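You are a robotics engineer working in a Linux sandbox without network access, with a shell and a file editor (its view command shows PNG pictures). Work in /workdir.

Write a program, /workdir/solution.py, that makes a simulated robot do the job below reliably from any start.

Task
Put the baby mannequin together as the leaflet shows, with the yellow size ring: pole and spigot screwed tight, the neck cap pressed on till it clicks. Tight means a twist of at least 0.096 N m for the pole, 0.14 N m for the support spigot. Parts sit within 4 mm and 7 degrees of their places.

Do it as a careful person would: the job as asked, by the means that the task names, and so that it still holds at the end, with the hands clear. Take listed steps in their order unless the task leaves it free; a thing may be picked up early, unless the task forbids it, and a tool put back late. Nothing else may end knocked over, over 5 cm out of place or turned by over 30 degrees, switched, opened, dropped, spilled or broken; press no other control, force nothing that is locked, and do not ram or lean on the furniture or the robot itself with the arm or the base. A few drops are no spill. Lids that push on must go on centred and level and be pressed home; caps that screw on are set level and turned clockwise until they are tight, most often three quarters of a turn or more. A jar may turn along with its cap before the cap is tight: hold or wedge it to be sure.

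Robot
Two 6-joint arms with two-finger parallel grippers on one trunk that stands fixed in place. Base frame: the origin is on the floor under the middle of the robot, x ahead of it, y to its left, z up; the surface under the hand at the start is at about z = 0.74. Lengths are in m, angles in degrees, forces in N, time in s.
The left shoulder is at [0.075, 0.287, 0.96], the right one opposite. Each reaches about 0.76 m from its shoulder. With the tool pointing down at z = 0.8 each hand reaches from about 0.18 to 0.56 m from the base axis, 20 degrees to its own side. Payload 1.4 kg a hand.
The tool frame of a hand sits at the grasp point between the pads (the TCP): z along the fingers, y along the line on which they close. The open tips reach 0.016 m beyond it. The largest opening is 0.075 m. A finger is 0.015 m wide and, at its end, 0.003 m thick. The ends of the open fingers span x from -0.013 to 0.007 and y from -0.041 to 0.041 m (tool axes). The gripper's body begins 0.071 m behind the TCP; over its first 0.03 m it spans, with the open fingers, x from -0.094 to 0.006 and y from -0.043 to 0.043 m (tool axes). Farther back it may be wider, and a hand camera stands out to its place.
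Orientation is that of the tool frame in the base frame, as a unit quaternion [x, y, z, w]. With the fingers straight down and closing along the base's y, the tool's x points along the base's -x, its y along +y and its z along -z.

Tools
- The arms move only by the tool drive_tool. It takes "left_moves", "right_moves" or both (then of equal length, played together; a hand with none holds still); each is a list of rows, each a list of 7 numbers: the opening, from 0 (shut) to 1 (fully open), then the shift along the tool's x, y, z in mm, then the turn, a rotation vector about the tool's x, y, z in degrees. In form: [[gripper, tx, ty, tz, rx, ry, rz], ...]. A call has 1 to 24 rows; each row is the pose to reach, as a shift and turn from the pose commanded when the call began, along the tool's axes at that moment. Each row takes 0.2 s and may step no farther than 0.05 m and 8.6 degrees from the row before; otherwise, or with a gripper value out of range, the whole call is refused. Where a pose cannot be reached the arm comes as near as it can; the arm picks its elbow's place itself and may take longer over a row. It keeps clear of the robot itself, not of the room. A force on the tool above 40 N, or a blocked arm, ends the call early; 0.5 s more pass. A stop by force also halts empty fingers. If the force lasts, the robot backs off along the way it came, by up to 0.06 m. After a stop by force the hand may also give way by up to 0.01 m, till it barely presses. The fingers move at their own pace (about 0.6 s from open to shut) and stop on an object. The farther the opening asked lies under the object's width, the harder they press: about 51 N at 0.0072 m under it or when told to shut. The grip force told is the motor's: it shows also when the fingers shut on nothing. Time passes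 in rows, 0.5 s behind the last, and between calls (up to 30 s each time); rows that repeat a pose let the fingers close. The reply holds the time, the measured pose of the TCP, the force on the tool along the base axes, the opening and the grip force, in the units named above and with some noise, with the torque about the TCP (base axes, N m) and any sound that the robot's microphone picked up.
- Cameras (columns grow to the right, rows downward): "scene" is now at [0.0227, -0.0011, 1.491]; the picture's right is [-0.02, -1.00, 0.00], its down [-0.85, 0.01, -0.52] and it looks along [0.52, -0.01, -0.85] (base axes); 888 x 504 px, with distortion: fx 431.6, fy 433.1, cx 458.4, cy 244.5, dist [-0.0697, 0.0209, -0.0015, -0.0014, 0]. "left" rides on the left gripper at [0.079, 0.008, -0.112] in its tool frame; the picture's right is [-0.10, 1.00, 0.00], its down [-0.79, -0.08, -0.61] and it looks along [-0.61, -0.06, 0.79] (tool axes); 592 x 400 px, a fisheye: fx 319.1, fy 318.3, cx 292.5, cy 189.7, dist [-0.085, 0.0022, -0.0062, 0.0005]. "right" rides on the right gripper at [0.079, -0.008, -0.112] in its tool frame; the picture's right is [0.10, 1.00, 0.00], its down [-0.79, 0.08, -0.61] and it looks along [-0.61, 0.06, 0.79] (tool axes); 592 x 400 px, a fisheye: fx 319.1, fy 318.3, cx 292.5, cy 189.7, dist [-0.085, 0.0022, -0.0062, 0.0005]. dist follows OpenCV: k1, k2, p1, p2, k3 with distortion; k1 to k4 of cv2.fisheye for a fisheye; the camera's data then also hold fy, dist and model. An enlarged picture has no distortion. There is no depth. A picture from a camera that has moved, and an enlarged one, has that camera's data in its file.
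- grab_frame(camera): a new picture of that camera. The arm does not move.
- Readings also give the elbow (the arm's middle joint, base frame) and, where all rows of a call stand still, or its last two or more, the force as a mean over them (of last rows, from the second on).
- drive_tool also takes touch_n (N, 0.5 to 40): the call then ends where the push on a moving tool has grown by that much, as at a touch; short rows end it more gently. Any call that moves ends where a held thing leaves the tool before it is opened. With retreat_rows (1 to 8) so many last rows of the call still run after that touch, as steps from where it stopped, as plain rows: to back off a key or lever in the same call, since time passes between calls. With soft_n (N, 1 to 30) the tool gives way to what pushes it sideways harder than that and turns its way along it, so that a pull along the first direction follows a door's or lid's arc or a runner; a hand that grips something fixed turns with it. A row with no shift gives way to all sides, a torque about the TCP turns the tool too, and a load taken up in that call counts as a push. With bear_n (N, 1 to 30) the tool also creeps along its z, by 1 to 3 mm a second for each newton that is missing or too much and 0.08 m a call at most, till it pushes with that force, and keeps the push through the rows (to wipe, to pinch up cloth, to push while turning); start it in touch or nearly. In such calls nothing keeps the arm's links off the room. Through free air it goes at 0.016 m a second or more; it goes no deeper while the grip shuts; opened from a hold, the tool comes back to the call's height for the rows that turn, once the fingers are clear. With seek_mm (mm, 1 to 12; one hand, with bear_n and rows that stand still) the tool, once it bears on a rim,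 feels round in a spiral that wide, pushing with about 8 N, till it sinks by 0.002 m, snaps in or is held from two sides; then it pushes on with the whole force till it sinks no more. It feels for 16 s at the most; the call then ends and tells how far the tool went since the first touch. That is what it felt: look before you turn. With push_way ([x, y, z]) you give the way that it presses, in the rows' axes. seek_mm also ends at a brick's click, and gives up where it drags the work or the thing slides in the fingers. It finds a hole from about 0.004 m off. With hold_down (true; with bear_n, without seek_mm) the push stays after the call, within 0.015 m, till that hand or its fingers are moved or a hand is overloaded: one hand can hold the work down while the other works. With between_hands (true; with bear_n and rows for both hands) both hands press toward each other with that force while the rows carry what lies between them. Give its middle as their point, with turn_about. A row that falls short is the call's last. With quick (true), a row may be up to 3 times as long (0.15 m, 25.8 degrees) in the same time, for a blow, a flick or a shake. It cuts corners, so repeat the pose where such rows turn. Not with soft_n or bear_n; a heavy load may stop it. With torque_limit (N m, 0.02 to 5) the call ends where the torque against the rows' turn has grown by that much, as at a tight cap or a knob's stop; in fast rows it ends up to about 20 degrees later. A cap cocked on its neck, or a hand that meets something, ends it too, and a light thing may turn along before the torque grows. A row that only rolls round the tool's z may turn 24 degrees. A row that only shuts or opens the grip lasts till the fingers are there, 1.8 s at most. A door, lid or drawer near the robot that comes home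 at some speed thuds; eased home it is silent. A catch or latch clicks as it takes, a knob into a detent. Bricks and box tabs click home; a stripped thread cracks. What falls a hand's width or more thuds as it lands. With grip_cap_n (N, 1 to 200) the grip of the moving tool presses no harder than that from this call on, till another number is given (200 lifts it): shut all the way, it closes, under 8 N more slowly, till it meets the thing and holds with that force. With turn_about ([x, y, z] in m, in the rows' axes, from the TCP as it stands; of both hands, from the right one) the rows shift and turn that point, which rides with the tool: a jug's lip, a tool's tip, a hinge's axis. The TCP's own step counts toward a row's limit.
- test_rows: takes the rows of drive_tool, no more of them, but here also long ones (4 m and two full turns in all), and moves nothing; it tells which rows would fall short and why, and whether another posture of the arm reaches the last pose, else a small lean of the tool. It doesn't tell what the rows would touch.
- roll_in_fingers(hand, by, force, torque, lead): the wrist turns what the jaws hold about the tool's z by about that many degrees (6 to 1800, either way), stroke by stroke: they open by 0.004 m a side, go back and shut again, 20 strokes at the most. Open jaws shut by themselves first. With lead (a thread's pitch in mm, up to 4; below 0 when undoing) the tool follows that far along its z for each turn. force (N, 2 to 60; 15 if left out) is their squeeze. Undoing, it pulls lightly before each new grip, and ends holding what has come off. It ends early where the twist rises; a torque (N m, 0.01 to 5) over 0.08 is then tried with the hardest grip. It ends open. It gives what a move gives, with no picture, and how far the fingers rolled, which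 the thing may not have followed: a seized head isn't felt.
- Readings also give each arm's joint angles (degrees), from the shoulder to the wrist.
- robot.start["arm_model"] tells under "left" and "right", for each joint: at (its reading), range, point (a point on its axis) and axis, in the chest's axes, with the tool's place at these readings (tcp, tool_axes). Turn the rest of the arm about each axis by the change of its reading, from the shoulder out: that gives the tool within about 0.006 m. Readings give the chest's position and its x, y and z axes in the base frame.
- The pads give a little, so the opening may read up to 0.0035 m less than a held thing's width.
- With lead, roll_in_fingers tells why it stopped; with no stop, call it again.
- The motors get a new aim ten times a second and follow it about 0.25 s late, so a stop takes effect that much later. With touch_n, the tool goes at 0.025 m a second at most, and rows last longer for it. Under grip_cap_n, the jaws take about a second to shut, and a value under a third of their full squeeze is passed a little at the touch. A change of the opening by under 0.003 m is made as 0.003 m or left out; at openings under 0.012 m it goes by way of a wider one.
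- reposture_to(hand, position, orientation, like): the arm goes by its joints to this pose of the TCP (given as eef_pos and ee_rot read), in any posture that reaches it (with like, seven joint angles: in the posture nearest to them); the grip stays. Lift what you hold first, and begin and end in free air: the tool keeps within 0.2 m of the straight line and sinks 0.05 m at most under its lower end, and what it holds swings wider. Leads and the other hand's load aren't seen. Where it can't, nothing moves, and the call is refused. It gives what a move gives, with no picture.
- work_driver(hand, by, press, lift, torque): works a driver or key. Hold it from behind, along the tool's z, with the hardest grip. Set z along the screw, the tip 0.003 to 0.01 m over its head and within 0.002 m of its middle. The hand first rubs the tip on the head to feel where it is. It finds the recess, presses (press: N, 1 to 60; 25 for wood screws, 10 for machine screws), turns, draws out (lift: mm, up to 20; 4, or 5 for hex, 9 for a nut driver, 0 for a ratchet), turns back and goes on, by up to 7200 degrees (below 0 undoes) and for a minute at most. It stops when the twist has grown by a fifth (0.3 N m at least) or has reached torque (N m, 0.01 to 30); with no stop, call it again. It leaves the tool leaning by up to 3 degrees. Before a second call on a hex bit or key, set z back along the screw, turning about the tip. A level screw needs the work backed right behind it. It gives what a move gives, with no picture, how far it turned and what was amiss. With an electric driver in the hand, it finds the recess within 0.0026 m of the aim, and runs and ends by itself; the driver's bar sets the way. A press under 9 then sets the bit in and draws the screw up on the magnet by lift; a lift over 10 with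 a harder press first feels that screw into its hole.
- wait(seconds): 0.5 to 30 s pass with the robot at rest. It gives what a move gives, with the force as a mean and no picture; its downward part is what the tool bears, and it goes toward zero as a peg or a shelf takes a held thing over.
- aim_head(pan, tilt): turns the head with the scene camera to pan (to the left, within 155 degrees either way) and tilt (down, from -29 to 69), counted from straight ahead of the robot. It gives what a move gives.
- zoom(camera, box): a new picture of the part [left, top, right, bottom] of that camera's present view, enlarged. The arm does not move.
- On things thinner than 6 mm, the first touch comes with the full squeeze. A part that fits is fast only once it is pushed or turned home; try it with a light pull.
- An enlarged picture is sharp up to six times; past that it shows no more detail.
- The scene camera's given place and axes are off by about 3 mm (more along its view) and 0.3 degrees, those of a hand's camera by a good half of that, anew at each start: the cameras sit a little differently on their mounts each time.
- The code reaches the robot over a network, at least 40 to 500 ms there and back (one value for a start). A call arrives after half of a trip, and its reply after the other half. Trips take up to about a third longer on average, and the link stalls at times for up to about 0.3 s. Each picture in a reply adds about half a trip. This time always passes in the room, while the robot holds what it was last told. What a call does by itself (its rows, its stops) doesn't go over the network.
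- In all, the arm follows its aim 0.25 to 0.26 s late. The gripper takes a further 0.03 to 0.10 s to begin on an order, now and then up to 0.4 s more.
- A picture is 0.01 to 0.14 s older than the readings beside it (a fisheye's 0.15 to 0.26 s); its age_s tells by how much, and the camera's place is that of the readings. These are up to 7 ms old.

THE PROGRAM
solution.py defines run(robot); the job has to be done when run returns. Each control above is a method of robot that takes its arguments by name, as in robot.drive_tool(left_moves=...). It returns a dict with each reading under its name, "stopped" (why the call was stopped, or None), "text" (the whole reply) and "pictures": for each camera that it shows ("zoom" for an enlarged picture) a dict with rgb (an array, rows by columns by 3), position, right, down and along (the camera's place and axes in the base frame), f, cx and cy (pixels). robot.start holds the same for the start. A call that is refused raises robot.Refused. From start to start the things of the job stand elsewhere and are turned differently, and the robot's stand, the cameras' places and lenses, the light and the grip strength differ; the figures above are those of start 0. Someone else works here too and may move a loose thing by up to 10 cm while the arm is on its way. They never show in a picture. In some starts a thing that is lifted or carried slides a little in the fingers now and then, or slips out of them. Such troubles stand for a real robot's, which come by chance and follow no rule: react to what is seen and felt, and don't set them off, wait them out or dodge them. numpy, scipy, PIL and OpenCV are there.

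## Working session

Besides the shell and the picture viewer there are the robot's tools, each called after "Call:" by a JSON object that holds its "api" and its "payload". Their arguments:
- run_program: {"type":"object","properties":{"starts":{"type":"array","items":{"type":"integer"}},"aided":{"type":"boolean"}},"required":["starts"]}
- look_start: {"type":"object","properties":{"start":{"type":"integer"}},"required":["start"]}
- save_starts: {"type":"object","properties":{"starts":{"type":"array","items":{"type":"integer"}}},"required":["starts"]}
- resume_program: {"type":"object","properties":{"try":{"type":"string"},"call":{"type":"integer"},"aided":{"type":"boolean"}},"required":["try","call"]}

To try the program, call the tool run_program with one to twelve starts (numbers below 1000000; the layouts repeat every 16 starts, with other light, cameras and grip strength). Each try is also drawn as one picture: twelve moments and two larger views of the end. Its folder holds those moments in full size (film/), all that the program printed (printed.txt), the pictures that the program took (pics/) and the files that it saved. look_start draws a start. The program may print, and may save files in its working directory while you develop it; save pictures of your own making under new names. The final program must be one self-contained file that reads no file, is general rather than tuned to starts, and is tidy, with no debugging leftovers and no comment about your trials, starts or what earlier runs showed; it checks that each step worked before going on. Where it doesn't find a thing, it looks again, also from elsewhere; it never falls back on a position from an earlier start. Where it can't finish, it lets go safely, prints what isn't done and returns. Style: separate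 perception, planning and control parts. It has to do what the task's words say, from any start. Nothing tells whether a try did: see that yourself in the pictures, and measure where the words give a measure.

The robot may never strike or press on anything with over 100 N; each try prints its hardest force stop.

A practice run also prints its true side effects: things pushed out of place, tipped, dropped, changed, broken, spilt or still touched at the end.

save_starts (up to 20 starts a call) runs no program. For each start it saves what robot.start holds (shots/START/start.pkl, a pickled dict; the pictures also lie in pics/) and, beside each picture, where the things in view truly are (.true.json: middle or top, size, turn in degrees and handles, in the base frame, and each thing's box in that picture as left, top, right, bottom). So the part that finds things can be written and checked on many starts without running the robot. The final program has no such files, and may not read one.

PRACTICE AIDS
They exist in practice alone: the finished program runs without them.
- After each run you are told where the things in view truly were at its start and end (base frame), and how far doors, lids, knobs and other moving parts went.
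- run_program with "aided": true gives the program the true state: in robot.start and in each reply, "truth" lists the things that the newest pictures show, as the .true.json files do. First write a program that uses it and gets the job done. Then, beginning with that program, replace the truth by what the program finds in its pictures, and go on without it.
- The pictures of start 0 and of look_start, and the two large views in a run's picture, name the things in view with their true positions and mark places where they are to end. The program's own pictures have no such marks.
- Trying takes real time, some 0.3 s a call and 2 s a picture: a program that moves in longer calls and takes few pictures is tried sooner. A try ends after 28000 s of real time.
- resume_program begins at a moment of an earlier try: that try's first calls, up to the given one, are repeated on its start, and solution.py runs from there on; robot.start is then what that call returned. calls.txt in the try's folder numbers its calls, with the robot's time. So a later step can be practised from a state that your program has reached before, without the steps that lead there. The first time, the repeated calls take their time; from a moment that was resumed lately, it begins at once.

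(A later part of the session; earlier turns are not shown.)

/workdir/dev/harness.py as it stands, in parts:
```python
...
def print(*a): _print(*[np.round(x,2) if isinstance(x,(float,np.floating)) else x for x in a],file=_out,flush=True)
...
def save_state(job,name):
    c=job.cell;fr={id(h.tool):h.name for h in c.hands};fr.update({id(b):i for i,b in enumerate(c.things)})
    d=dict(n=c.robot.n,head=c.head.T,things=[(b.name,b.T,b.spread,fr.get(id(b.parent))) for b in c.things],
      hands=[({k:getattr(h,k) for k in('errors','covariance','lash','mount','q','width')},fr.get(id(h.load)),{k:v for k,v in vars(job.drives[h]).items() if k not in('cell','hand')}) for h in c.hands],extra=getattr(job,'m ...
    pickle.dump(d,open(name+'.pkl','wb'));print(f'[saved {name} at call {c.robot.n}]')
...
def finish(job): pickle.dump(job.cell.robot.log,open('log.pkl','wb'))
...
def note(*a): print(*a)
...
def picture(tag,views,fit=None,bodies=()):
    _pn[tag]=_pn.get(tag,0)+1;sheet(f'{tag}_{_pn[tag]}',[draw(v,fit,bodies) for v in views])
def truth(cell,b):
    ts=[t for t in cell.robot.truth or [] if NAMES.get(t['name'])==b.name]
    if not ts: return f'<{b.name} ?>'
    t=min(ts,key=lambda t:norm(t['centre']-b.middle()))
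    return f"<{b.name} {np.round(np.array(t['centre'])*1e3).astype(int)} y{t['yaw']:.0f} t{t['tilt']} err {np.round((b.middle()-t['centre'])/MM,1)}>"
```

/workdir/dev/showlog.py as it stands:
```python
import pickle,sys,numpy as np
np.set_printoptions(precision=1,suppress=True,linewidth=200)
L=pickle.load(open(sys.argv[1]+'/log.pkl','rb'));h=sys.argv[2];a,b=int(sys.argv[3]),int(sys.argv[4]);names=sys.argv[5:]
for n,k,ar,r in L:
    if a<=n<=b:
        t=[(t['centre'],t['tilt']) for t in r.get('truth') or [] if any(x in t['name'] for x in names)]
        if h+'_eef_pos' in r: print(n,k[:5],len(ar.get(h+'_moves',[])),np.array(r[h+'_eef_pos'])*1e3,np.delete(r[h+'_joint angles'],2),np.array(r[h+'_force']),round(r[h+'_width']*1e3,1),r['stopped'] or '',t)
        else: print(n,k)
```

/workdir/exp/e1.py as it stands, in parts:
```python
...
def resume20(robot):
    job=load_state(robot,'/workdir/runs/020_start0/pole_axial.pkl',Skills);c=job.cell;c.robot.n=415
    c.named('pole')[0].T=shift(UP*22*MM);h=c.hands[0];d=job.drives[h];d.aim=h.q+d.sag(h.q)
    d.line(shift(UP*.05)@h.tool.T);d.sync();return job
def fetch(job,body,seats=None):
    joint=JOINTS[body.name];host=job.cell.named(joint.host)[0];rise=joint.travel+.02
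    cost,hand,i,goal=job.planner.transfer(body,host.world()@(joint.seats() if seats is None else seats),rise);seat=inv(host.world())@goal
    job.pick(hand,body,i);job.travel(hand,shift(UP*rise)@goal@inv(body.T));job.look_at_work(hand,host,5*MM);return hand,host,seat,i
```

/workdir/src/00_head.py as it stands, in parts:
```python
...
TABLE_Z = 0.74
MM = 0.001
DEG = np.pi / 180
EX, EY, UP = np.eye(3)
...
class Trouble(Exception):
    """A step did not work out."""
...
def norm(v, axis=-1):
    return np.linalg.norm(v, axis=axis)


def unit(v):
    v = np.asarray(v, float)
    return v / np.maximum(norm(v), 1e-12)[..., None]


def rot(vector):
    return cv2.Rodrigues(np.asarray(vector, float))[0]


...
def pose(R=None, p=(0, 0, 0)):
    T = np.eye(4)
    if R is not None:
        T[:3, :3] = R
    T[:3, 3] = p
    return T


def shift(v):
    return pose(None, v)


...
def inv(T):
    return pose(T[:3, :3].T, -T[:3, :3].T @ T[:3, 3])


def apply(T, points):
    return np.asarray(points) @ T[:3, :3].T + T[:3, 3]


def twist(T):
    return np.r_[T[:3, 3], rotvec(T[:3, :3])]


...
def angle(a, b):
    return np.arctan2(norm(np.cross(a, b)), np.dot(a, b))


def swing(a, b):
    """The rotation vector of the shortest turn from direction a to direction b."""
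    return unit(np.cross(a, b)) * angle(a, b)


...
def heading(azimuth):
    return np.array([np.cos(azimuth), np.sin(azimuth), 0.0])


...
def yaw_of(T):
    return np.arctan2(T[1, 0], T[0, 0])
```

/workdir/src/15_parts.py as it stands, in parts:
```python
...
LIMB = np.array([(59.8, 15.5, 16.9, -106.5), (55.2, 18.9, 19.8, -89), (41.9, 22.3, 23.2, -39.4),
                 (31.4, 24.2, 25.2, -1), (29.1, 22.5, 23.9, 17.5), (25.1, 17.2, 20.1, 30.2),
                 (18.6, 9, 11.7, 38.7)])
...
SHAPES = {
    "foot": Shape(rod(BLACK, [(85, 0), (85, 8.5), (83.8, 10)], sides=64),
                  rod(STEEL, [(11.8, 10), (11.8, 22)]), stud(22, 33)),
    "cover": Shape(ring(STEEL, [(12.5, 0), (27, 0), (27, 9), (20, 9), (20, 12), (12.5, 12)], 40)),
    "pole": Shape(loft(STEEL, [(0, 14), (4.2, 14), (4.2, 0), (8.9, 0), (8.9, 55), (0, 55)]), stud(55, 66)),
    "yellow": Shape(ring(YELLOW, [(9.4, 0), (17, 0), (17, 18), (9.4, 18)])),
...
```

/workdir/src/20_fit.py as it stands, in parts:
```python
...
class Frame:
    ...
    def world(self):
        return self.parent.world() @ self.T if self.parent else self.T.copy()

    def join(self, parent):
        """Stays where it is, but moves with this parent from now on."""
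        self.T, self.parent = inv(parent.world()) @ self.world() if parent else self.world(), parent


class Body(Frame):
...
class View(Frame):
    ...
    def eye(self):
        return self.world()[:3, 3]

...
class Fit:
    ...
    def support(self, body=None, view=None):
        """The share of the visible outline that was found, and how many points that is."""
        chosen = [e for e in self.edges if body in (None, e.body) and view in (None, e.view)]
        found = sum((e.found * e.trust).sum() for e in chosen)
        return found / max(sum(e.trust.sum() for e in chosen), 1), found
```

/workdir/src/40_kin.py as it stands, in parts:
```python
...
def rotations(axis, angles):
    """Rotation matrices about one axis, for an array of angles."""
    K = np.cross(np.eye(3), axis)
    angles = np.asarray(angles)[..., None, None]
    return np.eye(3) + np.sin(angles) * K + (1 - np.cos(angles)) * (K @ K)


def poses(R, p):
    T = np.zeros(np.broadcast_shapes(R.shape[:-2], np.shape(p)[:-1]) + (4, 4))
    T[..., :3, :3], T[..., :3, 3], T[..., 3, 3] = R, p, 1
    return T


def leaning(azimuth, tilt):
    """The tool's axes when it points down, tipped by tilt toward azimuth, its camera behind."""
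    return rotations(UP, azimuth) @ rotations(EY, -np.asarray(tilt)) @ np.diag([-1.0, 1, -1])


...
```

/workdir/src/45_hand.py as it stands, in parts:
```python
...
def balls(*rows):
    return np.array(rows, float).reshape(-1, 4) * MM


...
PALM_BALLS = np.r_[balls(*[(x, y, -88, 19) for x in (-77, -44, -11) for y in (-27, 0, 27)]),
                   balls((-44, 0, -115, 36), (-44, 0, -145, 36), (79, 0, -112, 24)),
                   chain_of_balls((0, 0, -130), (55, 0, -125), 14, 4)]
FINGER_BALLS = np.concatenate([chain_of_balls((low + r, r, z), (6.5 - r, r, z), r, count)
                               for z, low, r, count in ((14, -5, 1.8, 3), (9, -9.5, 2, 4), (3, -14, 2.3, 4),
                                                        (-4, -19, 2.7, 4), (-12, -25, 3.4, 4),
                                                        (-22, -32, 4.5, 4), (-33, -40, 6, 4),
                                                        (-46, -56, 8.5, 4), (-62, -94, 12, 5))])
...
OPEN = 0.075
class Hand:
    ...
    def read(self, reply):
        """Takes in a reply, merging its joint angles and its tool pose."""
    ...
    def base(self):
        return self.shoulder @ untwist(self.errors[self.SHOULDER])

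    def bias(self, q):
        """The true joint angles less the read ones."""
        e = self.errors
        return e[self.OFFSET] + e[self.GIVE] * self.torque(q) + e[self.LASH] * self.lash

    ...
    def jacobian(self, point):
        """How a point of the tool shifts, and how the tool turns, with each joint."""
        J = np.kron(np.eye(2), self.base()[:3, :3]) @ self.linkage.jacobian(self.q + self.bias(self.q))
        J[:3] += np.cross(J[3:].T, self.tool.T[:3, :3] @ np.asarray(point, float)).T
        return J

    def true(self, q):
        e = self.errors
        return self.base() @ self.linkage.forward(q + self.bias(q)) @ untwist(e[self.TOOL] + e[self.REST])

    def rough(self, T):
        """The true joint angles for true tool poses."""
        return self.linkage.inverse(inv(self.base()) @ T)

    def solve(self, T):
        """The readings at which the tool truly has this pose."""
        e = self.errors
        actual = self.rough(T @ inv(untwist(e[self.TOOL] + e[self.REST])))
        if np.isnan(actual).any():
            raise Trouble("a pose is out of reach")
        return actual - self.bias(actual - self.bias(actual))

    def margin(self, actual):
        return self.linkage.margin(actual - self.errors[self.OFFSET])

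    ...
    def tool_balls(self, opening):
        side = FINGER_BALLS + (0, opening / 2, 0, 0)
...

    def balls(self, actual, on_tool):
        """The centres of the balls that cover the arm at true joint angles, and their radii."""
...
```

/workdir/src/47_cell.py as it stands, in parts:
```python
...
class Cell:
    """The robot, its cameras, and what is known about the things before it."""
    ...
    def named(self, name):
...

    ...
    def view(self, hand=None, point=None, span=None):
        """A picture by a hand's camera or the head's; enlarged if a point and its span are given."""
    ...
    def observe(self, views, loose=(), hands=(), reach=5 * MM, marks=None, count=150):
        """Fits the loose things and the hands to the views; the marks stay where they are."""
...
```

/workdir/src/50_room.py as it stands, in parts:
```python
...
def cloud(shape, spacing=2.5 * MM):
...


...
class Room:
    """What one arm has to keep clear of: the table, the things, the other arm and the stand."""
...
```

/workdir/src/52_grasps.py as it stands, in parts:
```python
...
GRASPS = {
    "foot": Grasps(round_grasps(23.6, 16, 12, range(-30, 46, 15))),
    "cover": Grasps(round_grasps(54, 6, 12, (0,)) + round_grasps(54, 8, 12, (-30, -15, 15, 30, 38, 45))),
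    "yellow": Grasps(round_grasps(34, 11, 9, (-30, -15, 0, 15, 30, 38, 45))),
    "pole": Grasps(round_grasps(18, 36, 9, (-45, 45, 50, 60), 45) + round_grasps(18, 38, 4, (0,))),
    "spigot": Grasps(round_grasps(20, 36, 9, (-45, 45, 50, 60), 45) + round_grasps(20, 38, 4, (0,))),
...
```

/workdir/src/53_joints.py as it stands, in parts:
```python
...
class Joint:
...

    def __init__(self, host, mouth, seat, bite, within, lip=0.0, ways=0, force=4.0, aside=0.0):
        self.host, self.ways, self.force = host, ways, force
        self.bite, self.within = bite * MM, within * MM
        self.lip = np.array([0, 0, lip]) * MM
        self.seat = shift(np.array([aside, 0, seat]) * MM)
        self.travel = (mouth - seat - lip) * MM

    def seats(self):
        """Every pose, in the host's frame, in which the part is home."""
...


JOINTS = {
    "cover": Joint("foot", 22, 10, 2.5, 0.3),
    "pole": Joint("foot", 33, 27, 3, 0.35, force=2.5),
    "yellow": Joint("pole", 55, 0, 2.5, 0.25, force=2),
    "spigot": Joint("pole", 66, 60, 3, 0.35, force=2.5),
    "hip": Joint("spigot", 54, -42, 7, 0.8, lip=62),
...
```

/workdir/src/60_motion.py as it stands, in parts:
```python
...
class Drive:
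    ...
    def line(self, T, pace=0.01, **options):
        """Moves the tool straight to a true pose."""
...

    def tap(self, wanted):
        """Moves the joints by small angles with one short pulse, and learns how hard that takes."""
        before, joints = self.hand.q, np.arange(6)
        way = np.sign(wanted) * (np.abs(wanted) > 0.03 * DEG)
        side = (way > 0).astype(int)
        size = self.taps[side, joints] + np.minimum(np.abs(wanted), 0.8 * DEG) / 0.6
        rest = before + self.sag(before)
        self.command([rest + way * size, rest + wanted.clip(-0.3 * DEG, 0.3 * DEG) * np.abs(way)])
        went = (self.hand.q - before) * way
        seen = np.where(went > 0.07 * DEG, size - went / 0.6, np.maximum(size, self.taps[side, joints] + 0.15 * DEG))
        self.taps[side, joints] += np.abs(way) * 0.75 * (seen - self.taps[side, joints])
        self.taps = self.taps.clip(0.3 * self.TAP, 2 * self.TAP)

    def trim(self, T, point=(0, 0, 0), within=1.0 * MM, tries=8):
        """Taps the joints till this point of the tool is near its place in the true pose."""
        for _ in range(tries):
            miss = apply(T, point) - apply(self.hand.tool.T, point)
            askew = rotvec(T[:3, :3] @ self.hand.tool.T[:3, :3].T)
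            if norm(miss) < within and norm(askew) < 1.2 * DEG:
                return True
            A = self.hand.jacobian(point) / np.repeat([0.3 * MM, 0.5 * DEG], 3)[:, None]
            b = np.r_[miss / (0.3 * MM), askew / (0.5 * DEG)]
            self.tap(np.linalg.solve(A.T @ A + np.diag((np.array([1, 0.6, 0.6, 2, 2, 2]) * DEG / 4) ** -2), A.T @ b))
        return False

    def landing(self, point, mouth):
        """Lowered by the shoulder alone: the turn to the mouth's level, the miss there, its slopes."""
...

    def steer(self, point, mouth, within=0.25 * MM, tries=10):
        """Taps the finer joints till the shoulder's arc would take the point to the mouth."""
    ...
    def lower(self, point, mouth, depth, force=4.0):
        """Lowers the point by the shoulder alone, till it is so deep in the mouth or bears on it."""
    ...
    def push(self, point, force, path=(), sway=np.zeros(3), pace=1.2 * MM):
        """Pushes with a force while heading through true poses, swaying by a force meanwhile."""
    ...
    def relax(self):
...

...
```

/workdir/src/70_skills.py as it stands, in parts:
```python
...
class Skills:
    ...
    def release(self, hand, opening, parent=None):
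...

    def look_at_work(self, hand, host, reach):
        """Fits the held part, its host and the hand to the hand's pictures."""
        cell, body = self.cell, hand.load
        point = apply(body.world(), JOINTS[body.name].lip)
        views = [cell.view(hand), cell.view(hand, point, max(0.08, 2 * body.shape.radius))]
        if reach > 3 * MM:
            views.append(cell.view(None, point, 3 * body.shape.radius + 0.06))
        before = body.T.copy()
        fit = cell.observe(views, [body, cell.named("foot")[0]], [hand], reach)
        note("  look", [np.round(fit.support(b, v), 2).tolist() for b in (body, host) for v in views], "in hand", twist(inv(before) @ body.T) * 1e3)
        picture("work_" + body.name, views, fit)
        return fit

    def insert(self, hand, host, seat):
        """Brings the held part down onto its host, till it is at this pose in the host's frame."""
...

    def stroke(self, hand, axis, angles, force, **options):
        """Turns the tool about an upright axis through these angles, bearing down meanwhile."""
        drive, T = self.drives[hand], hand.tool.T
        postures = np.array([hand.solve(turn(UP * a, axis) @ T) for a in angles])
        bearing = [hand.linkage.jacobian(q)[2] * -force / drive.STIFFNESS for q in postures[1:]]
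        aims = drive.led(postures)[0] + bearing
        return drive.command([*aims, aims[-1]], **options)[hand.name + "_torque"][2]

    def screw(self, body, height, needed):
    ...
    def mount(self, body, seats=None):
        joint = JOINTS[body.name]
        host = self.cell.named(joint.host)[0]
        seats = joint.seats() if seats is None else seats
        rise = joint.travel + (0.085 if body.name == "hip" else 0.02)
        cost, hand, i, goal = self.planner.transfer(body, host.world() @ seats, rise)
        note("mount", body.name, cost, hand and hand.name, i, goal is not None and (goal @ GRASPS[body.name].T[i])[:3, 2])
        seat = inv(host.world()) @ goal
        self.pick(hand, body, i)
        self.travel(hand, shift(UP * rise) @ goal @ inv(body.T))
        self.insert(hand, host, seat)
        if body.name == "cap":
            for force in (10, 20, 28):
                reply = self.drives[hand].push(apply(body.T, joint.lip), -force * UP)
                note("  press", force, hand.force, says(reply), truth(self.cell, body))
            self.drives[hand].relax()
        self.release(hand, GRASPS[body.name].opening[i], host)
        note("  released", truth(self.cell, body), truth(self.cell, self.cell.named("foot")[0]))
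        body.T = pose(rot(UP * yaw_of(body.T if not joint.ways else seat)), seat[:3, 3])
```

```bash
cd /workdir && export OMP_NUM_THREADS=1 OPENBLAS_NUM_THREADS=1
python - <<'E'
s=open('src/45_hand.py').read()
s=s.replace('''        if np.isnan(actual).any():
            raise''','''        if self.margin(actual) < -0.5 * DEG:
            raise''')
open('src/45_hand.py','w').write(s)
s=open('src/60_motion.py').read()
s=s.replace("self.taps = self.taps.clip(0.3 * self.TAP, 2 * self.TAP)","self.taps = self.taps.clip(0.4 * self.TAP, 1.7 * self.TAP)")
s=s.replace('''        for _ in range(tries):
            _, miss, A = self.landing(point, mouth)
            if norm(miss) < within:
                return True
''','''        for _ in range(tries):
            _, miss, A = self.landing(point, mouth)
            if norm(miss) < within or norm(miss) > 10 * MM:
                return norm(miss) < within
''')
s=s.replace('''    def tap(self''','''    def reach(self, T, point=(0, 0, 0), within=2.5 * MM, pace=0.01, **options):
        """Moves straight to a true pose, and once more where this point ends too far off."""
        for _ in range(2):
            reply = self.line(T, pace, **options)
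            if reply["stopped"] or norm(apply(T, point) - apply(self.hand.tool.T, point)) < within:
                break
        return reply

    def tap(self''')
open('src/60_motion.py','w').write(s)
s=open('src/53_joints.py').read()
s=s.replace("lip=0.0, ways=0, force=4.0, aside=0.0):\n        self.host, self.ways, self.force = host, ways, force","lip=0.0, ways=0, force=4.0, aside=0.0, hook=(0, 0)):\n        self.host, self.ways, self.force = host, ways, force\n        self.tilt, self.offset = hook[0] * DEG, hook[1] * MM")
s=s.replace('22, 10, 2.5, 0.3)','22, 10, 4, 0.5, hook=(9, 1.8))').replace('3, 0.35, force=2.5)','3, 0.4, force=2.5, hook=(9, 0.8))').replace('2.5, 0.25, force=2)','4, 0.5, force=1.5, hook=(10, 1.8))')
open('src/53_joints.py','w').write(s)
s=open('src/70_skills.py').read()
a=s.index("    def look_at_work");b=s.index("    def stroke(self")
s=s[:a]+s[b:]
s=s.replace("        self.insert(hand, host, seat)\n","        Insertion(self, hand, host, seat).run()\n")
open('src/70_skills.py','w').write(s)
open('src/65_insert.py','w').write('''

class Insertion:
    """Brings the part in a hand down onto its host, till it has this pose in the host's frame."""
    HOVER = 7 * MM

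    def __init__(self, skills, hand, host, seat):
        self.cell, self.hand, self.drive = skills.cell, hand, skills.drives[hand]
        self.body, self.host, self.joint = hand.load, host, JOINTS[hand.load.name]
        self.seat = seat
        if not self.joint.ways:
            turned = inv(host.world()) @ self.body.world()
            self.seat = pose(rot(swing(turned[:3, 2], UP)) @ turned[:3, :3], seat[:3, 3])
        self.outward = unit((host.world() - hand.base())[:3, 3] * (1, 1, 0))
        self.low_side = -self.outward
        self.across = np.cross(UP, self.low_side)

    def lip(self):
        return apply(self.body.T, self.joint.lip)

    def mouth(self):
        return apply(self.host.world() @ self.seat, self.joint.lip) + UP * self.joint.travel

    def gap(self):
        return apply(self.hand.tool.T, self.lip()) - self.mouth()

    def tool(self, gap, tilt=0.0):
        """The tool's pose with the part's lip so far from the mouth, dipping on the low side."""
        R = rot(self.across * tilt) @ (self.host.world() @ self.seat)[:3, :3]
        return pose(R, self.mouth() + gap) @ shift(-self.joint.lip) @ inv(self.body.T)

    def look(self, reach=2.5 * MM):
        cell, body, hand = self.cell, self.body, self.hand
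        point = apply(body.world(), self.joint.lip)
        views = [cell.view(hand), cell.view(hand, point, max(0.08, 2 * body.shape.radius))]
        if reach > 3 * MM:
            views.append(cell.view(None, point, 3 * body.shape.radius + 0.06))
        before = body.T.copy()
        loose = [body, *cell.named("foot")] + [b for b in cell.named("cover") if b.parent and b is not body]
        fit = cell.observe(views, loose, [hand], reach)
        note("  look", [round(fit.support(b, v)[0], 2) for b in (body, self.host) for v in views], "in hand", twist(inv(before) @ body.T) * 1e3)
        picture("work_" + body.name, views, fit)

    def report(self, what):
        gap = self.gap() / MM
        note("  " + what, np.array([gap @ self.low_side, gap @ self.across, gap[2]]), self.hand.force, self.cell.robot.n, truth(self.cell, self.body))

    def entered(self):
        return self.gap()[2] < -self.joint.bite

    def hover(self, aim):
        """Holds the part over its mouth, so that lowering it by the shoulder lands it at the aim."""
        drive, joint = self.drive, self.joint
        J = self.hand.jacobian(self.lip())[:3, 1]
        drive.reach(self.tool(aim + J / J[2] * self.HOVER, joint.tilt), self.lip(), 3 * MM)
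        for _ in range(3):
            self.look()
            self.report("hover")
            if norm(drive.landing(self.lip(), self.mouth() + aim)[1]) < 1.4 * joint.within:
                break
            drive.steer(self.lip(), self.mouth() + aim, joint.within)

    def hook(self):
        """Draws the tilted part over the rim till its low side catches and it sinks."""
        for pull in (1.5, 2.5, 3.5, 4.5):
            gap = self.gap()
            if self.entered() or gap @ self.low_side < -2.5 * MM:
                break
            path = [self.tool(gap - self.low_side * 2.5 * MM - UP * 1.5 * MM, self.joint.tilt)]
            self.drive.push(self.lip(), -pull * self.low_side - 1.5 * UP, path, 2 * self.across, 0.5 * MM)
            self.report("drawn")

    def stir(self):
        for way in (self.across, self.outward):
            if not self.entered():
                self.drive.push(self.lip(), -2 * UP, [self.tool(self.gap() - UP * 4 * MM)], 3 * way, 0.4 * MM)
                self.report("stirred")

    def withdraw(self):
        gap = self.gap()
        self.drive.reach(shift(UP * (0.012 - gap[2])) @ self.hand.tool.T, self.lip(), 4 * MM, 0.004, free=False)

    def attempt(self, aside):
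        joint = self.joint
        aim = self.low_side * joint.offset + aside
        self.hover(aim)
        self.drive.lower(self.lip(), self.mouth() + aim, joint.bite, 3.0)
        self.report("lowered")
        if joint.tilt:
            self.hook()
        else:
            self.stir()
        return self.entered()

    def settle(self):
        """Rights the part and pushes it down to its seat."""
        joint, gap = self.joint, self.gap()
        path = [self.tool(gap * (1, 1, 0) + UP * max(gap[2] - 3 * MM, -joint.travel))] if joint.tilt else []
        self.drive.push(self.lip(), -joint.force * UP, path + [self.tool(-UP * joint.travel)], pace=2.5 * MM)
        self.report(f"pushed of {joint.travel / MM:.1f}")
        self.drive.relax()

    def run(self):
        self.look(5 * MM)
        for aside in (0, 1, -1, 0, 2, -2):
            if self.attempt(self.across * aside * MM):
                return self.settle()
            self.withdraw()
        raise Trouble(f"the {self.body.name} does not go on")
''')
s=open('exp/e1.py').read()
s=s.replace(";job.look_at_work(hand,host,5*MM);return",";return")
open('exp/e1.py','w').write(s)
E
cat exp/e1.py > /tmp/e.py; cat >> /tmp/e.py <<'E'
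def trials(job,name,errors,seats=None):
    c=job.cell;body=c.named(name)[0];hand,host,seat,i=fetch(job,body,seats);ins=Insertion(job,hand,host,seat);ins.look(5*MM)
    for e in errors:
        ok=ins.attempt((ins.low_side*e[0]+ins.across*e[1])*MM);print('TRIAL',name,e,ok,truth(c,c.named('foot')[0]))
        if ok: ins.drive.push(ins.lip(),0.1*UP,[ins.tool(ins.gap(),JOINTS[name].tilt/2)],pace=3*MM)
        ins.withdraw()
    ins.run();job.release(hand,GRASPS[name].opening[i],host);print('RELEASED',truth(c,body));body.T=pose(rot(UP*yaw_of(ins.seat)),seat[:3,3]);body.spread=np.diag(np.array([.5,.5,.5,5,5,5])**2*1e-6)
def run(robot):
    job=resume20(robot);c=job.cell;N=lambda n:c.named(n)[0]
    N('cover').spread=np.diag(np.array([.5,.5,.1,1,1,1])**2*1e-6)
    try:
        trials(job,'yellow',((0,0),(0,1),(0,-1),(1.2,0),(-1.2,0)))
        trials(job,'spigot',((0,0),(0,1),(0,-1),(1,0),(-1,0)))
        job.screw(N('spigot'),38*MM,.14);N('spigot').T=shift(UP*55*MM);save_state(job,'spigot')
        job.mount(N('hip'),np.array([inv(N('spigot').world())@pose(rot(UP*a),apply(N('spigot').world(),(0,0,-.042))) for a in (np.pi/2,-np.pi/2)]))
        for n in ('waist','chest'): job.mount(N(n))
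        save_state(job,'chest')
        for n in ('neck','cap'): job.mount(N(n))
    finally: finish(job)
E
dev/build.sh /tmp/e.py
```

```text
(no output)
```

Call:
{"api": "resume_program", "payload": {"try": "020_start0", "call": 415, "aided": true}}

```text
start 0: the program crashed; ended at 803 s after 115 calls; force stops 0; side effects: none; picture: runs/023_start0/film.png
truly, at the start (base frame, m): mannequin foot middle [0.409, 0.007, 0.756], turned 81.0 degrees; cover ring middle [0.497, -0.16, 0.746], turned -68.0 degrees; yellow size ring middle [0.408, -0.484, 0.749], turned 152.0 degrees; hip piece middle [0.462, 0.229, 0.807], turned -91.0 degrees; waist piece middle [0.61, 0.21, 0.787], turned 86.0 degrees; chest piece middle [0.45, 0.413, 0.809], turned 167.0 degrees; neck piece middle [0.362, -0.368, 0.761], turned 148.0 degrees; mannequin arm middle [0.601, -0.433, 0.763], turned 52.0 degrees; mannequin arm middle [0.546, 0.045, 0.762], turned -38.0 degrees; pole middle [0.419, -0.164, 0.749], turned -9.0 degrees; support spigot middle [0.61, -0.113, 0.752], turned 59.0 degrees; neck cap middle [0.511, -0.36, 0.753], turned -85.0 degrees; peg board middle [0.36, -0.222, 0.752], turned -83.0 degrees; blue size ring middle [0.472, -0.29, 0.749], turned -90.0 degrees; arm holder middle [0.63, -0.234, 0.817], turned -88.0 degrees
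truly, at the end (base frame, m): mannequin foot middle [0.407, 0.008, 0.756], turned 80.0 degrees; cover ring middle [0.408, 0.008, 0.756], turned 163.0 degrees; yellow size ring middle [0.407, 0.008, 0.771], turned -164.0 degrees; hip piece middle [0.462, 0.229, 0.807], turned -91.0 degrees; waist piece middle [0.61, 0.21, 0.787], turned 86.0 degrees; chest piece middle [0.45, 0.413, 0.809], turned 167.0 degrees; neck piece middle [0.362, -0.368, 0.761], turned 148.0 degrees; mannequin arm middle [0.601, -0.433, 0.763], turned 52.0 degrees; mannequin arm middle [0.546, 0.045, 0.762], turned -38.0 degrees; pole middle [0.407, 0.008, 0.795], turned -7.0 degrees; support spigot middle [0.61, -0.113, 0.752], turned 59.0 degrees; neck cap middle [0.511, -0.36, 0.753], turned -85.0 degrees; peg board middle [0.36, -0.222, 0.752], turned -83.0 degrees; blue size ring middle [0.472, -0.29, 0.749], turned -90.0 degrees; arm holder middle [0.63, -0.234, 0.817], turned -88.0 degrees
Traceback (most recent call last):
  File "solution.py", line 1805, in run
    trials(job,'spigot',((0,0),(0,1),(0,-1),(1,0),(-1,0)))
    ~~~~~~^^^^^^^^^^^^^^^^^^^^^^^^^^^^^^^^^^^^^^^^^^^^^^^^
  File "solution.py", line 1794, in trials
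    c=job.cell;body=c.named(name)[0];hand,host,seat,i=fetch(job,body,seats);ins=Insertion(job,hand,host,seat);ins.look(5*MM)
                                                      ~~~~~^^^^^^^^^^^^^^^^
  File "solution.py", line 1791, in fetch
    cost,hand,i,goal=job.planner.transfer(body,host.world()@(joint.seats() if seats is None else seats),rise);seat=inv(host.world())@goal
                                                                                                                   ~~~~~~~~~~~~~~~~~^~~~~
ValueError: matmul: Input operand 1 does not have enough dimensions (has 0, gufunc core with signature (n?,k),(k,m?)->(n?,m?) requires 1)
```

```bash
cd /workdir && grep -v "look\|hover" $(ls -d runs/* | tail -1)/out.txt | cut -c1-170
```

```text
after trim [-0.3   0.37  0.96 -3.66 -1.61  4.6 ]
width 31.7 34.0 51.0
  lowered [ 1.91 -1.04 -1.2 ] [-3.4 -3.6  5.9] 449 <yellow [404   6 825] y-170 t8 err [ 0.2 -0.4 -0.2]>
  drawn [-0.89  0.26 -5.97] [-0.1  1.3  0.7] 450 <yellow [406   7 819] y-170 t10 err [ 1.  -0.7  1. ]>
TRIAL yellow (0, 0) True <foot [407   8 756] y80 t0 err [ 0.3 -0.9  0.6]>
  lowered [ 1.47  0.32 -1.49] [-2.1 -1.4  7.2] 465 <yellow [406   5 825] y-169 t8 err [-0.5  0.  -0.4]>
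  drawn [-1.62  0.91 -7.09] [ 3.1  1.5 -0.2] 466 <yellow [407   7 818] y-169 t9 err [ 0.8 -0.3  1. ]>
TRIAL yellow (0, 1) True <foot [407   8 756] y80 t0 err [ 0.1 -0.7  0.7]>
  lowered [ 2.25 -1.17 -0.4 ] [-3.1 -3.6  6.7] 474 <yellow [404   6 826] y-169 t9 err [-0.4 -0.4 -0.4]>
  drawn [-1.55  0.94 -2.35] [ 2.1  1.2 -0.1] 475 <yellow [407   7 823] y-170 t9 err [ 0.6 -0.3  0.6]>
  drawn [-1.5   1.84 -8.79] [-2.7 -1.4  0.6] 476 <yellow [407   7 817] y-169 t8 err [ 1.4 -1.   0.2]>
TRIAL yellow (0, -1) True <foot [407   8 756] y80 t0 err [ 0.  -0.7  0.6]>
  lowered [ 2.52 -0.11 -1.04] [-1.7 -2.2  6.5] 492 <yellow [404   5 825] y-169 t9 err [-0.  -0.4 -0.1]>
  drawn [-1.87  1.26 -3.45] [1.8 2.6 0.9] 493 <yellow [407   7 821] y-169 t10 err [ 1.  -0.7  1.4]>
  drawn [-1.65  0.84 -9.73] [-4.4 -3.6  2. ] 494 <yellow [407   7 816] y-169 t8 err [ 0.7 -0.3  0.2]>
TRIAL yellow (1.2, 0) True <foot [407   8 756] y80 t0 err [-0.1 -0.8  0.5]>
  lowered [ 0.82 -0.   -1.8 ] [-1.8 -1.9  6.3] 508 <yellow [406   6 825] y-169 t9 err [-0.5 -0.5 -0.7]>
  drawn [-1.51  1.48 -4.35] [ 2.2  0.4 -0.7] 509 <yellow [407   7 821] y-169 t9 err [ 1.1 -1.1  0.7]>
TRIAL yellow (-1.2, 0) True <foot [407   8 756] y80 t0 err [ 0.1 -0.9  0.7]>
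  lowered [ 1.17 -0.24 -2.05] [-2.4 -2.9  6.5] 524 <yellow [406   6 825] y-169 t8 err [-0.6 -0.3 -1. ]>
  drawn [-1.6  -0.18 -5.15] [ 1.1  1.5 -0.5] 525 <yellow [407   7 820] y-168 t9 err [0.3 0.4 0.9]>
  pushed of 55.0 [ -0.46  -0.49 -41.22] [ 1.2 -0.8 15.7] 527 <yellow [407   7 787] y-168 t1 err [ 0.5  1.1 -2.1]>
RELEASED <yellow [407   8 771] y-164 t0 err [ 0.2 -0.2  8.2]>
```

```bash
cd /workdir && export OMP_NUM_THREADS=1 OPENBLAS_NUM_THREADS=1
cat > src/52_grasps.py <<'E'

# ======================================================================================
# Planning: how the parts can lie and be held
# ======================================================================================

def spins(count):
    return poses(rotations(UP, np.arange(count) * 2 * np.pi / count), np.zeros(3))


class Grasps:
    """Tool poses in a part's frame, each with its width and cost, and the part's symmetry."""

    def __init__(self, symmetry, rows):
        self.T, self.width, self.cost = (np.array(column) for column in zip(*rows))
        self.opening = np.minimum(self.width + 0.022, OPEN)
        self.spins = spins(symmetry)


def grasp(azimuth, tilt, point, depth, width, cost=0.0, at=np.eye(4)):
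    """The fingers lean so, and the spot at a depth along their pads lies on the point (mm)."""
    T = at @ pose(leaning(azimuth * DEG, tilt * DEG), np.array(point) * MM) @ shift((MM, 0, -depth * MM))
    return T, width * MM, cost


def round_grasps(width, height, depth, tilts, best=0, cost=0.0):
    return [grasp(0, tilt, (0, 0, height), depth, width, cost + ((tilt - best) / 60) ** 2) for tilt in tilts]


def tenon_grasps(z):
    return [grasp(azimuth, tilt, (0, 0, z + 11), 8, width, (tilt / 70) ** 2)
            for azimuth, width in ((0, 28), (90, 50)) for tilt in range(-20, 61, 5)]


def limb_grasps():
    rows = []
    for z in (-8, -40):
        x, a, b = (np.interp(z, LIMB[:, 3], column) for column in LIMB[:, :3].T)
        at = pose(rot(EY * -15 * DEG), (x * MM, 0, z * MM))
        rows += [grasp(roll, tilt, (0, 0, 0), 7, 2 * np.hypot(a * np.sin(roll * DEG), b * np.cos(roll * DEG)),
                       ((abs(tilt) - 90) / 70) ** 2, at)
                 for roll in range(0, 360, 15) for size in range(45, 136, 15) for tilt in (size, -size)]
    return rows


SLANTS = (-130, -110, -90, -70, -60, -45, 45, 52, 60, 70, 90, 110, 130)
GRASPS = {
    "foot": Grasps(24, round_grasps(23.6, 17, 11, range(-30, 46, 15))),
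    "cover": Grasps(24, round_grasps(54, 6, 12, (0,)) + round_grasps(54, 7, 12, (-30, -15, 15, 30, 38, 45))),
    "yellow": Grasps(24, round_grasps(34, 11, 9, (-30, -15, 0, 15, 30, 38, 45))),
    "pole": Grasps(24, round_grasps(18, 36, 9, SLANTS, 30) + round_grasps(18, 38, 4, (0, 15, 30))),
    "spigot": Grasps(24, round_grasps(20, 35, 9, SLANTS, 30) + round_grasps(20, 38, 4, (0, 15, 30))),
    "hip": Grasps(2, tenon_grasps(110.3)),
    "waist": Grasps(2, tenon_grasps(70.3)),
    "chest": Grasps(24, round_grasps(29.8, 126, 8, range(-20, 66, 5))),
    "arm": Grasps(1, limb_grasps()),
    "neck": Grasps(24, round_grasps(54, 21, 6, range(-50, 66, 5))),
    "cap": Grasps(24, round_grasps(24, 20, 9, range(-50, 66, 5))),
}


def resting(shape, down):
    """The pose in which a shape lies on the table with this side down, its middle over the origin."""
    R = rot(swing(down, -UP)) if down[2] < 0.999 else rot(EX * np.pi)
    middle = R @ shape.centre
    return pose(R, (-middle[0], -middle[1], TABLE_Z - (shape.corners @ R[2]).min()))


def lying(shape, roll):
    """The same for a long shape that lies on its side, rolled so far."""
    downs = [heading(roll) * np.cos(a) + UP * np.sin(a) for a in np.arange(-35, 36) * DEG]
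    weight = np.average(shape.middles, 0, shape.areas)
    return resting(shape, min(downs, key=lambda down: ((shape.corners - weight) @ down).max()))


RESTS = {name: [resting(SHAPES[name], -UP)] for name in SHAPES}
RESTS.update({name: [lying(SHAPES[name], 0)] for name in ("pole", "spigot")})
RESTS["arm"] = [lying(SHAPES["arm"], roll * DEG) for roll in range(0, 360, 30)]
E
cat > src/55_plans.py <<'E'

# ======================================================================================
# Planning: which hand takes a part, how, and by which stops on the table
# ======================================================================================

BACK_OFF = 0.045


class Site:
    """A place of a part, and what it costs each hand to hold the part there by each grasp."""

    def __init__(self, rooms, grasps, T, rise):
        self.rooms, self.grasps, self.T, self.rise = rooms, grasps, T, rise
        self.tools = T @ grasps.spins @ grasps.T[:, None]
        self.costs = np.full((2, *self.tools.shape[:2]), np.inf)
        self.checked = np.zeros(self.costs.shape[:2], bool)
        up = self.tools[..., 2, :]
        fingers = up[..., :3] @ FINGER_BALLS[:, :3].T - FINGER_BALLS[:, 3] - up[..., 1:2] * FINGER_BALLS[:, 1]
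        fingers -= np.abs(up[..., 1:2]) * (grasps.opening[:, None, None] / 2 + FINGER_BALLS[:, 1])
        palm = up[..., :3] @ PALM_BALLS[:, :3].T - PALM_BALLS[:, 3]
        clear = np.minimum(fingers.min(-1), palm.min(-1) - 3 * MM) + up[..., 3] > TABLE_Z + 0.5 * MM
        for costs, room in zip(self.costs, rooms):
            margin = room.hand.margin(room.hand.rough(self.stations(self.tools[clear]))).min(-1)
            costs[clear] = np.where(margin > 2 * DEG, 4 * np.exp(-margin / (6 * DEG)), np.inf)

    def stations(self, tools):
        """The poses that a hand passes here: at the grasp, backed off, and raised."""
        backed = [tools @ shift(UP * -back) for back in (0, BACK_OFF / 3, BACK_OFF)]
        return np.stack(backed + [shift(UP * self.rise) @ tools], -3)

    def check(self, h, g):
        """Adds the cost of coming near other things."""
        usable, room = np.isfinite(self.costs[h, g]), self.rooms[h]
        actual = room.hand.rough(self.stations(self.tools[g, usable]))
        gaps = room.gaps(actual, room.hand.tool_balls(self.grasps.opening[g]))[1].min(-1)
        self.costs[h, g, usable] += np.where(gaps > 1.5 * MM, 4 * np.exp(-gaps.clip(0) / (4 * MM)), np.inf)
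        self.checked[h, g] = True

    def spin(self, h, g):
        return self.grasps.spins[self.costs[h, g].argmin()]


class Move:
    """One hand takes a part by a grasp and brings it to a site."""

    def __init__(self, source, site, h, g):
        grasps = site.grasps
        self.hand, self.site = site.rooms[h].hand, site
        self.width, self.opening = grasps.width[g], grasps.opening[g]
        self.grasp = source.spin(h, g) @ grasps.T[g]
        self.goal = site.T @ site.spin(h, g) @ inv(source.spin(h, g))


class Planner:
    STOP_COST = 3.5

    def __init__(self, cell):
        self.cell = cell

    def room(self, hand, without=(), extra=(), alone=False):
        """The obstacles for a hand; alone leaves out the other arm."""
        other = self.cell.other(hand)
        bodies = [b for b in self.cell.things if hand.tool not in b.chain() and b not in without]
        centres, radii = other.balls(other.q + other.bias(other.q), other.tool_balls(other.width))
        return Room(hand, bodies + list(extra), None if alone else np.c_[centres, radii])

    def rooms(self, without=(), extra=()):
        return [self.room(hand, without, extra, True) for hand in self.cell.hands]

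    def free_spots(self, body, count=6):
        """Places on the table, near both hands, with room round them for this part."""
        grid = np.mgrid[0.37:0.6:0.01, -0.4:0.4:0.01].reshape(2, -1).T
        points = np.concatenate([apply(b.world(), cloud(b.shape, 6 * MM)) for b in self.cell.things if b is not body])
        spare = np.minimum(cKDTree(points[:, :2]).query(grid)[0], grid[:, 0] - 0.33) - body.shape.radius
        worth = np.where(spare > 0.008, np.minimum(spare, 0.06) - 0.15 * norm(grid - (0.4, 0)), -np.inf)
        spots = []
        while len(spots) < count and np.isfinite(worth.max()):
            spots.append(grid[worth.argmax()])
            worth[norm(grid - spots[-1]) < 0.09] = -np.inf
        return spots

    def stops(self, body, rooms):
        """Sites on the table where the part can be put down to be taken anew."""
        grasps, upright = GRASPS[body.name], RESTS[body.name][0][2, 2] > 0.9
        turns = spins(1 if upright and len(grasps.spins) > 2 else 8)
        return [Site(rooms, grasps, shift((*spot, 2 * MM)) @ yaw @ rest, 0.04)
                for spot in self.free_spots(body, 3 if len(RESTS[body.name]) > 1 else 6)
                for yaw in turns for rest in RESTS[body.name]]

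    def plan(self, body, goals, rise):
        """The cost of the cheapest way to bring a part to one of the goal poses, and its moves."""
        rooms, grasps = self.rooms([body]), GRASPS[body.name]
        source = Site(self.rooms(), grasps, body.world(), 0.04)
        ends = [Site(rooms, grasps, T, rise) for T in goals]
        cost, moves = self.chain(source, [], ends)
        if cost > self.STOP_COST + 1.5:
            cost, moves = self.chain(source, self.stops(body, rooms), ends)
        return cost, moves

    def chain(self, source, stops, ends):
        """Searches from the ends backward; clearance is checked only where the best chain passes."""
        sites = [source, *stops, *ends]
        table = np.array([site.costs.min(-1) + site.grasps.cost / 2 for site in sites]).reshape(len(sites), -1)
        while True:
            onward = [np.r_[np.full(1 + len(stops), np.inf), np.zeros(len(ends))]]
            for _ in range(2 if stops else 0):
                through = (table + (table + onward[-1][:, None]).min(0)).min(1) + self.STOP_COST
                onward.append(np.r_[np.inf, through[1:1 + len(stops)], np.zeros(len(ends))])
            cost = (table[0] + (table + onward[-1][:, None]).min(0)).min()
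            if not np.isfinite(cost):
                return cost, []
            legs, here = [], 0
            while here <= len(stops):
                totals = table[here] + table + onward.pop()[:, None]
                there, way = np.unravel_index(totals.argmin(), totals.shape)
                legs.append((here, there, *divmod(way, len(source.grasps.T))))
                here = there
            doubts = {(s, h, g) for *pair, h, g in legs for s in pair if not sites[s].checked[h, g]}
            if not doubts:
                return cost, [Move(sites[a], sites[b], h, g) for a, b, h, g in legs]
            for s, h, g in doubts:
                sites[s].check(h, g)
                table[s] = (sites[s].costs.min(-1) + source.grasps.cost / 2).ravel()

    def strokes(self, point):
        """The hand and the first and last azimuth of the widest turn about an upright axis."""
        best = (0, None, 0, 0)
        for hand in self.cell.hands:
            radial = point - hand.base()[:3, 3]
            azimuths = np.arctan2(radial[1], radial[0]) + np.arange(-120, 121, 5) * DEG
            tools = poses(leaning(azimuths, 0 * azimuths), point)
            margin = np.minimum(*(hand.margin(hand.rough(shift(UP * up) @ tools)) for up in (0, 0.04)))
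            edges = np.flatnonzero(np.diff(np.r_[0, margin > 5 * DEG, 0])).reshape(-1, 2)
            for a, b in edges:
                worth = (b - a) + np.median(margin[a:b]) / DEG / 4
                best = max(best, (worth, hand, azimuths[b - 1], azimuths[a]), key=lambda b: b[0])
        return best[1:]
E
cat >> dev/lib.py <<'E'
NAMES={'mannequin foot':'foot','cover ring':'cover','yellow size ring':'yellow','hip piece':'hip','waist piece':'waist','chest piece':'chest','neck piece':'neck','mannequin arm':'arm','pole':'pole','support spigot':'spigot','neck cap':'cap','peg board':'board','arm holder':'holder','blue size ring':'blue'}
class Fake:
    def __init__(s,start): s.start=start
def note(*a): print(*a)
def layout_truth(s):
    out=[]
    for f in glob.glob(f'/workdir/shots/{s}/pics/*.true.json'):
        d=json.load(open(f))
        for t in (d if isinstance(d,list) else d['things']):
            if t['name'] in NAMES and not any(o['name']==t['name'] and o['centre']==t['centre'] for o in out): out.append(t)
    return out
def fake_cell(s,rng):
    c=Cell(Fake(pickle.load(open(f'/workdir/shots/{s}/start.pkl','rb'))))
    for t in layout_truth(s):
        n=NAMES[t['name']]
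        if n=='arm': rest=RESTS[n][0 if t['tilt']>101 else 6 if t['tilt']<80 else rng.choice([3,9])];yaw=rng.uniform(0,6.3)
        elif n in('pole','spigot'): rest=RESTS[n][0];yaw=rng.uniform(0,6.3)
        else: rest=RESTS[n][0];yaw=t['yaw']*DEG
        c.things.append(Body(n,SHAPES[n],pose(rot(UP*yaw),(*t['centre'][:2],0))@rest))
    return c
E
cat > /tmp/t.py <<'E'
exec(open('/workdir/dev/lib.py').read())
print([round(np.degrees(angle(r[:3,2],UP))) for r in RESTS['arm']],[round(np.degrees(angle(RESTS[n][0][:3,2],UP))) for n in('pole','spigot')])
rng=np.random.default_rng(0)
for s in range(16):
    c=fake_cell(s,rng);p=Planner(c);N=lambda n:c.named(n)[0];msg=f'{s} n={len(c.things)}'
    foot=N('foot')
    for z in (.809,.86):
        h,a,b=p.strokes(np.r_[foot.T[:2,3],z]);msg+=f' span {h and h.name[0]}{(a-b)/DEG:.0f}'
    for n in ('cover','pole','yellow','spigot','hip','waist','chest','arm','arm','neck','cap'):
        bs=[b for b in c.named(n) if b.parent is None];j=JOINTS[n];host=N(j.host) if c.named(j.host) else None
        if not bs or host is None: msg+=f' {n} missing';continue
        b=bs[0];seats=j.seats() if n=='arm' else j.seat[None]
        if n=='arm': seats=[x for x in seats if not any(o.parent and np.allclose(o.T,x) for o in c.named(n))]
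        if n=='hip': seats=[inv(host.world())@pose(rot(UP*np.pi/2),apply(host.world(),j.seat[:3,3]))]
        t=time.time();cost,mv=p.plan(b,[host.world()@x for x in seats],j.travel+.02);t=time.time()-t
        msg+=f" | {n} {cost:.1f} {''.join(m.hand.name[0] for m in mv)}"+(f' {t:.0f}s' if t>1 else '')
        b.T=inv(host.world())@mv[-1].site.T if mv else seats[0];b.parent=host
        if n in('pole','spigot'): b.T=shift(-UP*.005)@b.T
    print(msg,flush=True)
E
python /tmp/t.py
```

```text
[102, 100, 95, 87, 79, 70, 68, 70, 79, 87, 95, 100] [90, 96]
0 n=15 span l230 span l230 | cover 2.7 r | pole 2.7 r | yellow 0.9 r | spigot inf  | hip 2.7 l | waist 5.1 l | chest 3.8 l | arm inf  | arm inf  | neck 1.3 r | cap 6.5 rr 1s
1 n=15 span l230 span l230 | cover 2.3 l | pole inf  | yellow 5.4 r | spigot 6.8 rr | hip 2.4 l | waist inf  | chest 3.8 l | arm inf  | arm inf  | neck 1.4 l | cap 7.3 rl 2s
2 n=15 span l50 span l25 | cover 2.5 l | pole 0.8 l | yellow 1.4 l | spigot 1.3 r | hip 3.1 l | waist inf  | chest 3.7 l | arm inf  | arm inf  1s | neck 5.2 rl 1s | cap 9.0 rl
3 n=15 span l230 span l230 | cover 2.4 l | pole inf  | yellow 1.5 l | spigot 2.7 l | hip 2.3 l | waist 3.0 l | chest 3.9 l | arm inf  1s | arm 4.5 rr | neck 7.6 rl | cap 6.6 rl 1s
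4 n=15 span l230 span l75 | cover inf  | pole inf  | yellow 0.9 l | spigot inf  | hip 2.3 l | waist 3.1 l | chest 3.7 l | arm 0.4 r | arm 5.3 ll | neck 5.4 rl 2s | cap 6.8 rl 2s
5 n=15 span l230 span l55 | cover 2.4 l | pole inf  | yellow 2.5 l | spigot 3.5 l | hip 2.4 l | waist 3.3 l | chest 3.7 l | arm 0.3 r | arm inf  | neck 8.4 rl | cap 6.6 rl 1s
6 n=14 span l230 span l65 | cover 3.4 l | pole 7.3 ll | yellow 2.0 l | spigot inf  | hip 2.5 l | waist 3.8 l | chest 3.7 l | arm 9.6 rrr | arm inf  | neck 2.2 l | cap 6.6 rl 1s
7 n=14 span l30 span l5 | cover 6.4 rl | pole 7.9 ll | yellow inf  | spigot 3.4 r | hip 3.6 l | waist 7.0 ll | chest 3.8 l | arm inf  | arm inf  | neck 5.3 rl | cap 7.6 rl
8 n=15 span l30 span l5 | cover inf  | pole 6.8 rr | yellow 1.2 r | spigot inf  | hip 4.2 l | waist inf  | chest 3.7 l | arm inf  | arm 1.1 r | neck 1.9 r | cap 8.2 rl
9 n=14 span l45 span l15 | cover inf  | pole inf  | yellow 1.1 l | spigot inf  | hip 3.0 l | waist 6.5 ll | chest 3.9 l | arm 0.6 r | arm inf  | neck 1.7 l | cap 6.9 rl 2s
10 n=15 span l230 span l230 | cover 3.7 l | pole 0.7 r | yellow 1.7 r | spigot 3.9 r | hip 2.4 l | waist 3.6 l | chest 3.7 l | arm 2.4 r | arm inf  | neck 5.1 rl | cap 9.0 rl
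11 n=15 span l230 span l230 | cover 2.6 r | pole inf  | yellow 0.9 r | spigot 8.1 rr | hip 2.6 l | waist inf  | chest 3.9 l | arm inf  | arm inf  | neck 1.2 r | cap 7.0 rr 1s
12 n=15 span l230 span l230 | cover 2.4 l | pole inf  | yellow 1.4 l | spigot 3.1 l | hip 2.6 l | waist 6.9 ll | chest 3.7 l | arm inf  | arm 1.8 r | neck 1.5 l | cap 6.7 rl
13 n=14 span l20 span None0 | cover 2.6 l | pole 3.7 l | yellow 1.7 l | spigot inf  | hip 4.9 l | waist inf  | chest 3.9 l | arm 1.3 r | arm inf  | neck 2.0 l | cap 8.4 rl 2s
14 n=15 span l230 span l230 | cover 6.4 rl 1s | pole 8.4 rr | yellow 1.9 r | spigot inf  | hip 2.4 l | waist inf  | chest 3.7 l | arm 4.9 rr | arm 2.3 l | neck 1.3 l | cap 6.4 rl 1s
15 n=15 span l75 span l40 | cover inf  | pole 5.8 rr | yellow 1.2 r | spigot 0.7 r | hip 2.9 l | waist inf  | chest 3.9 l | arm inf  | arm 0.5 r | neck 1.6 r | cap 10.5 rr
```

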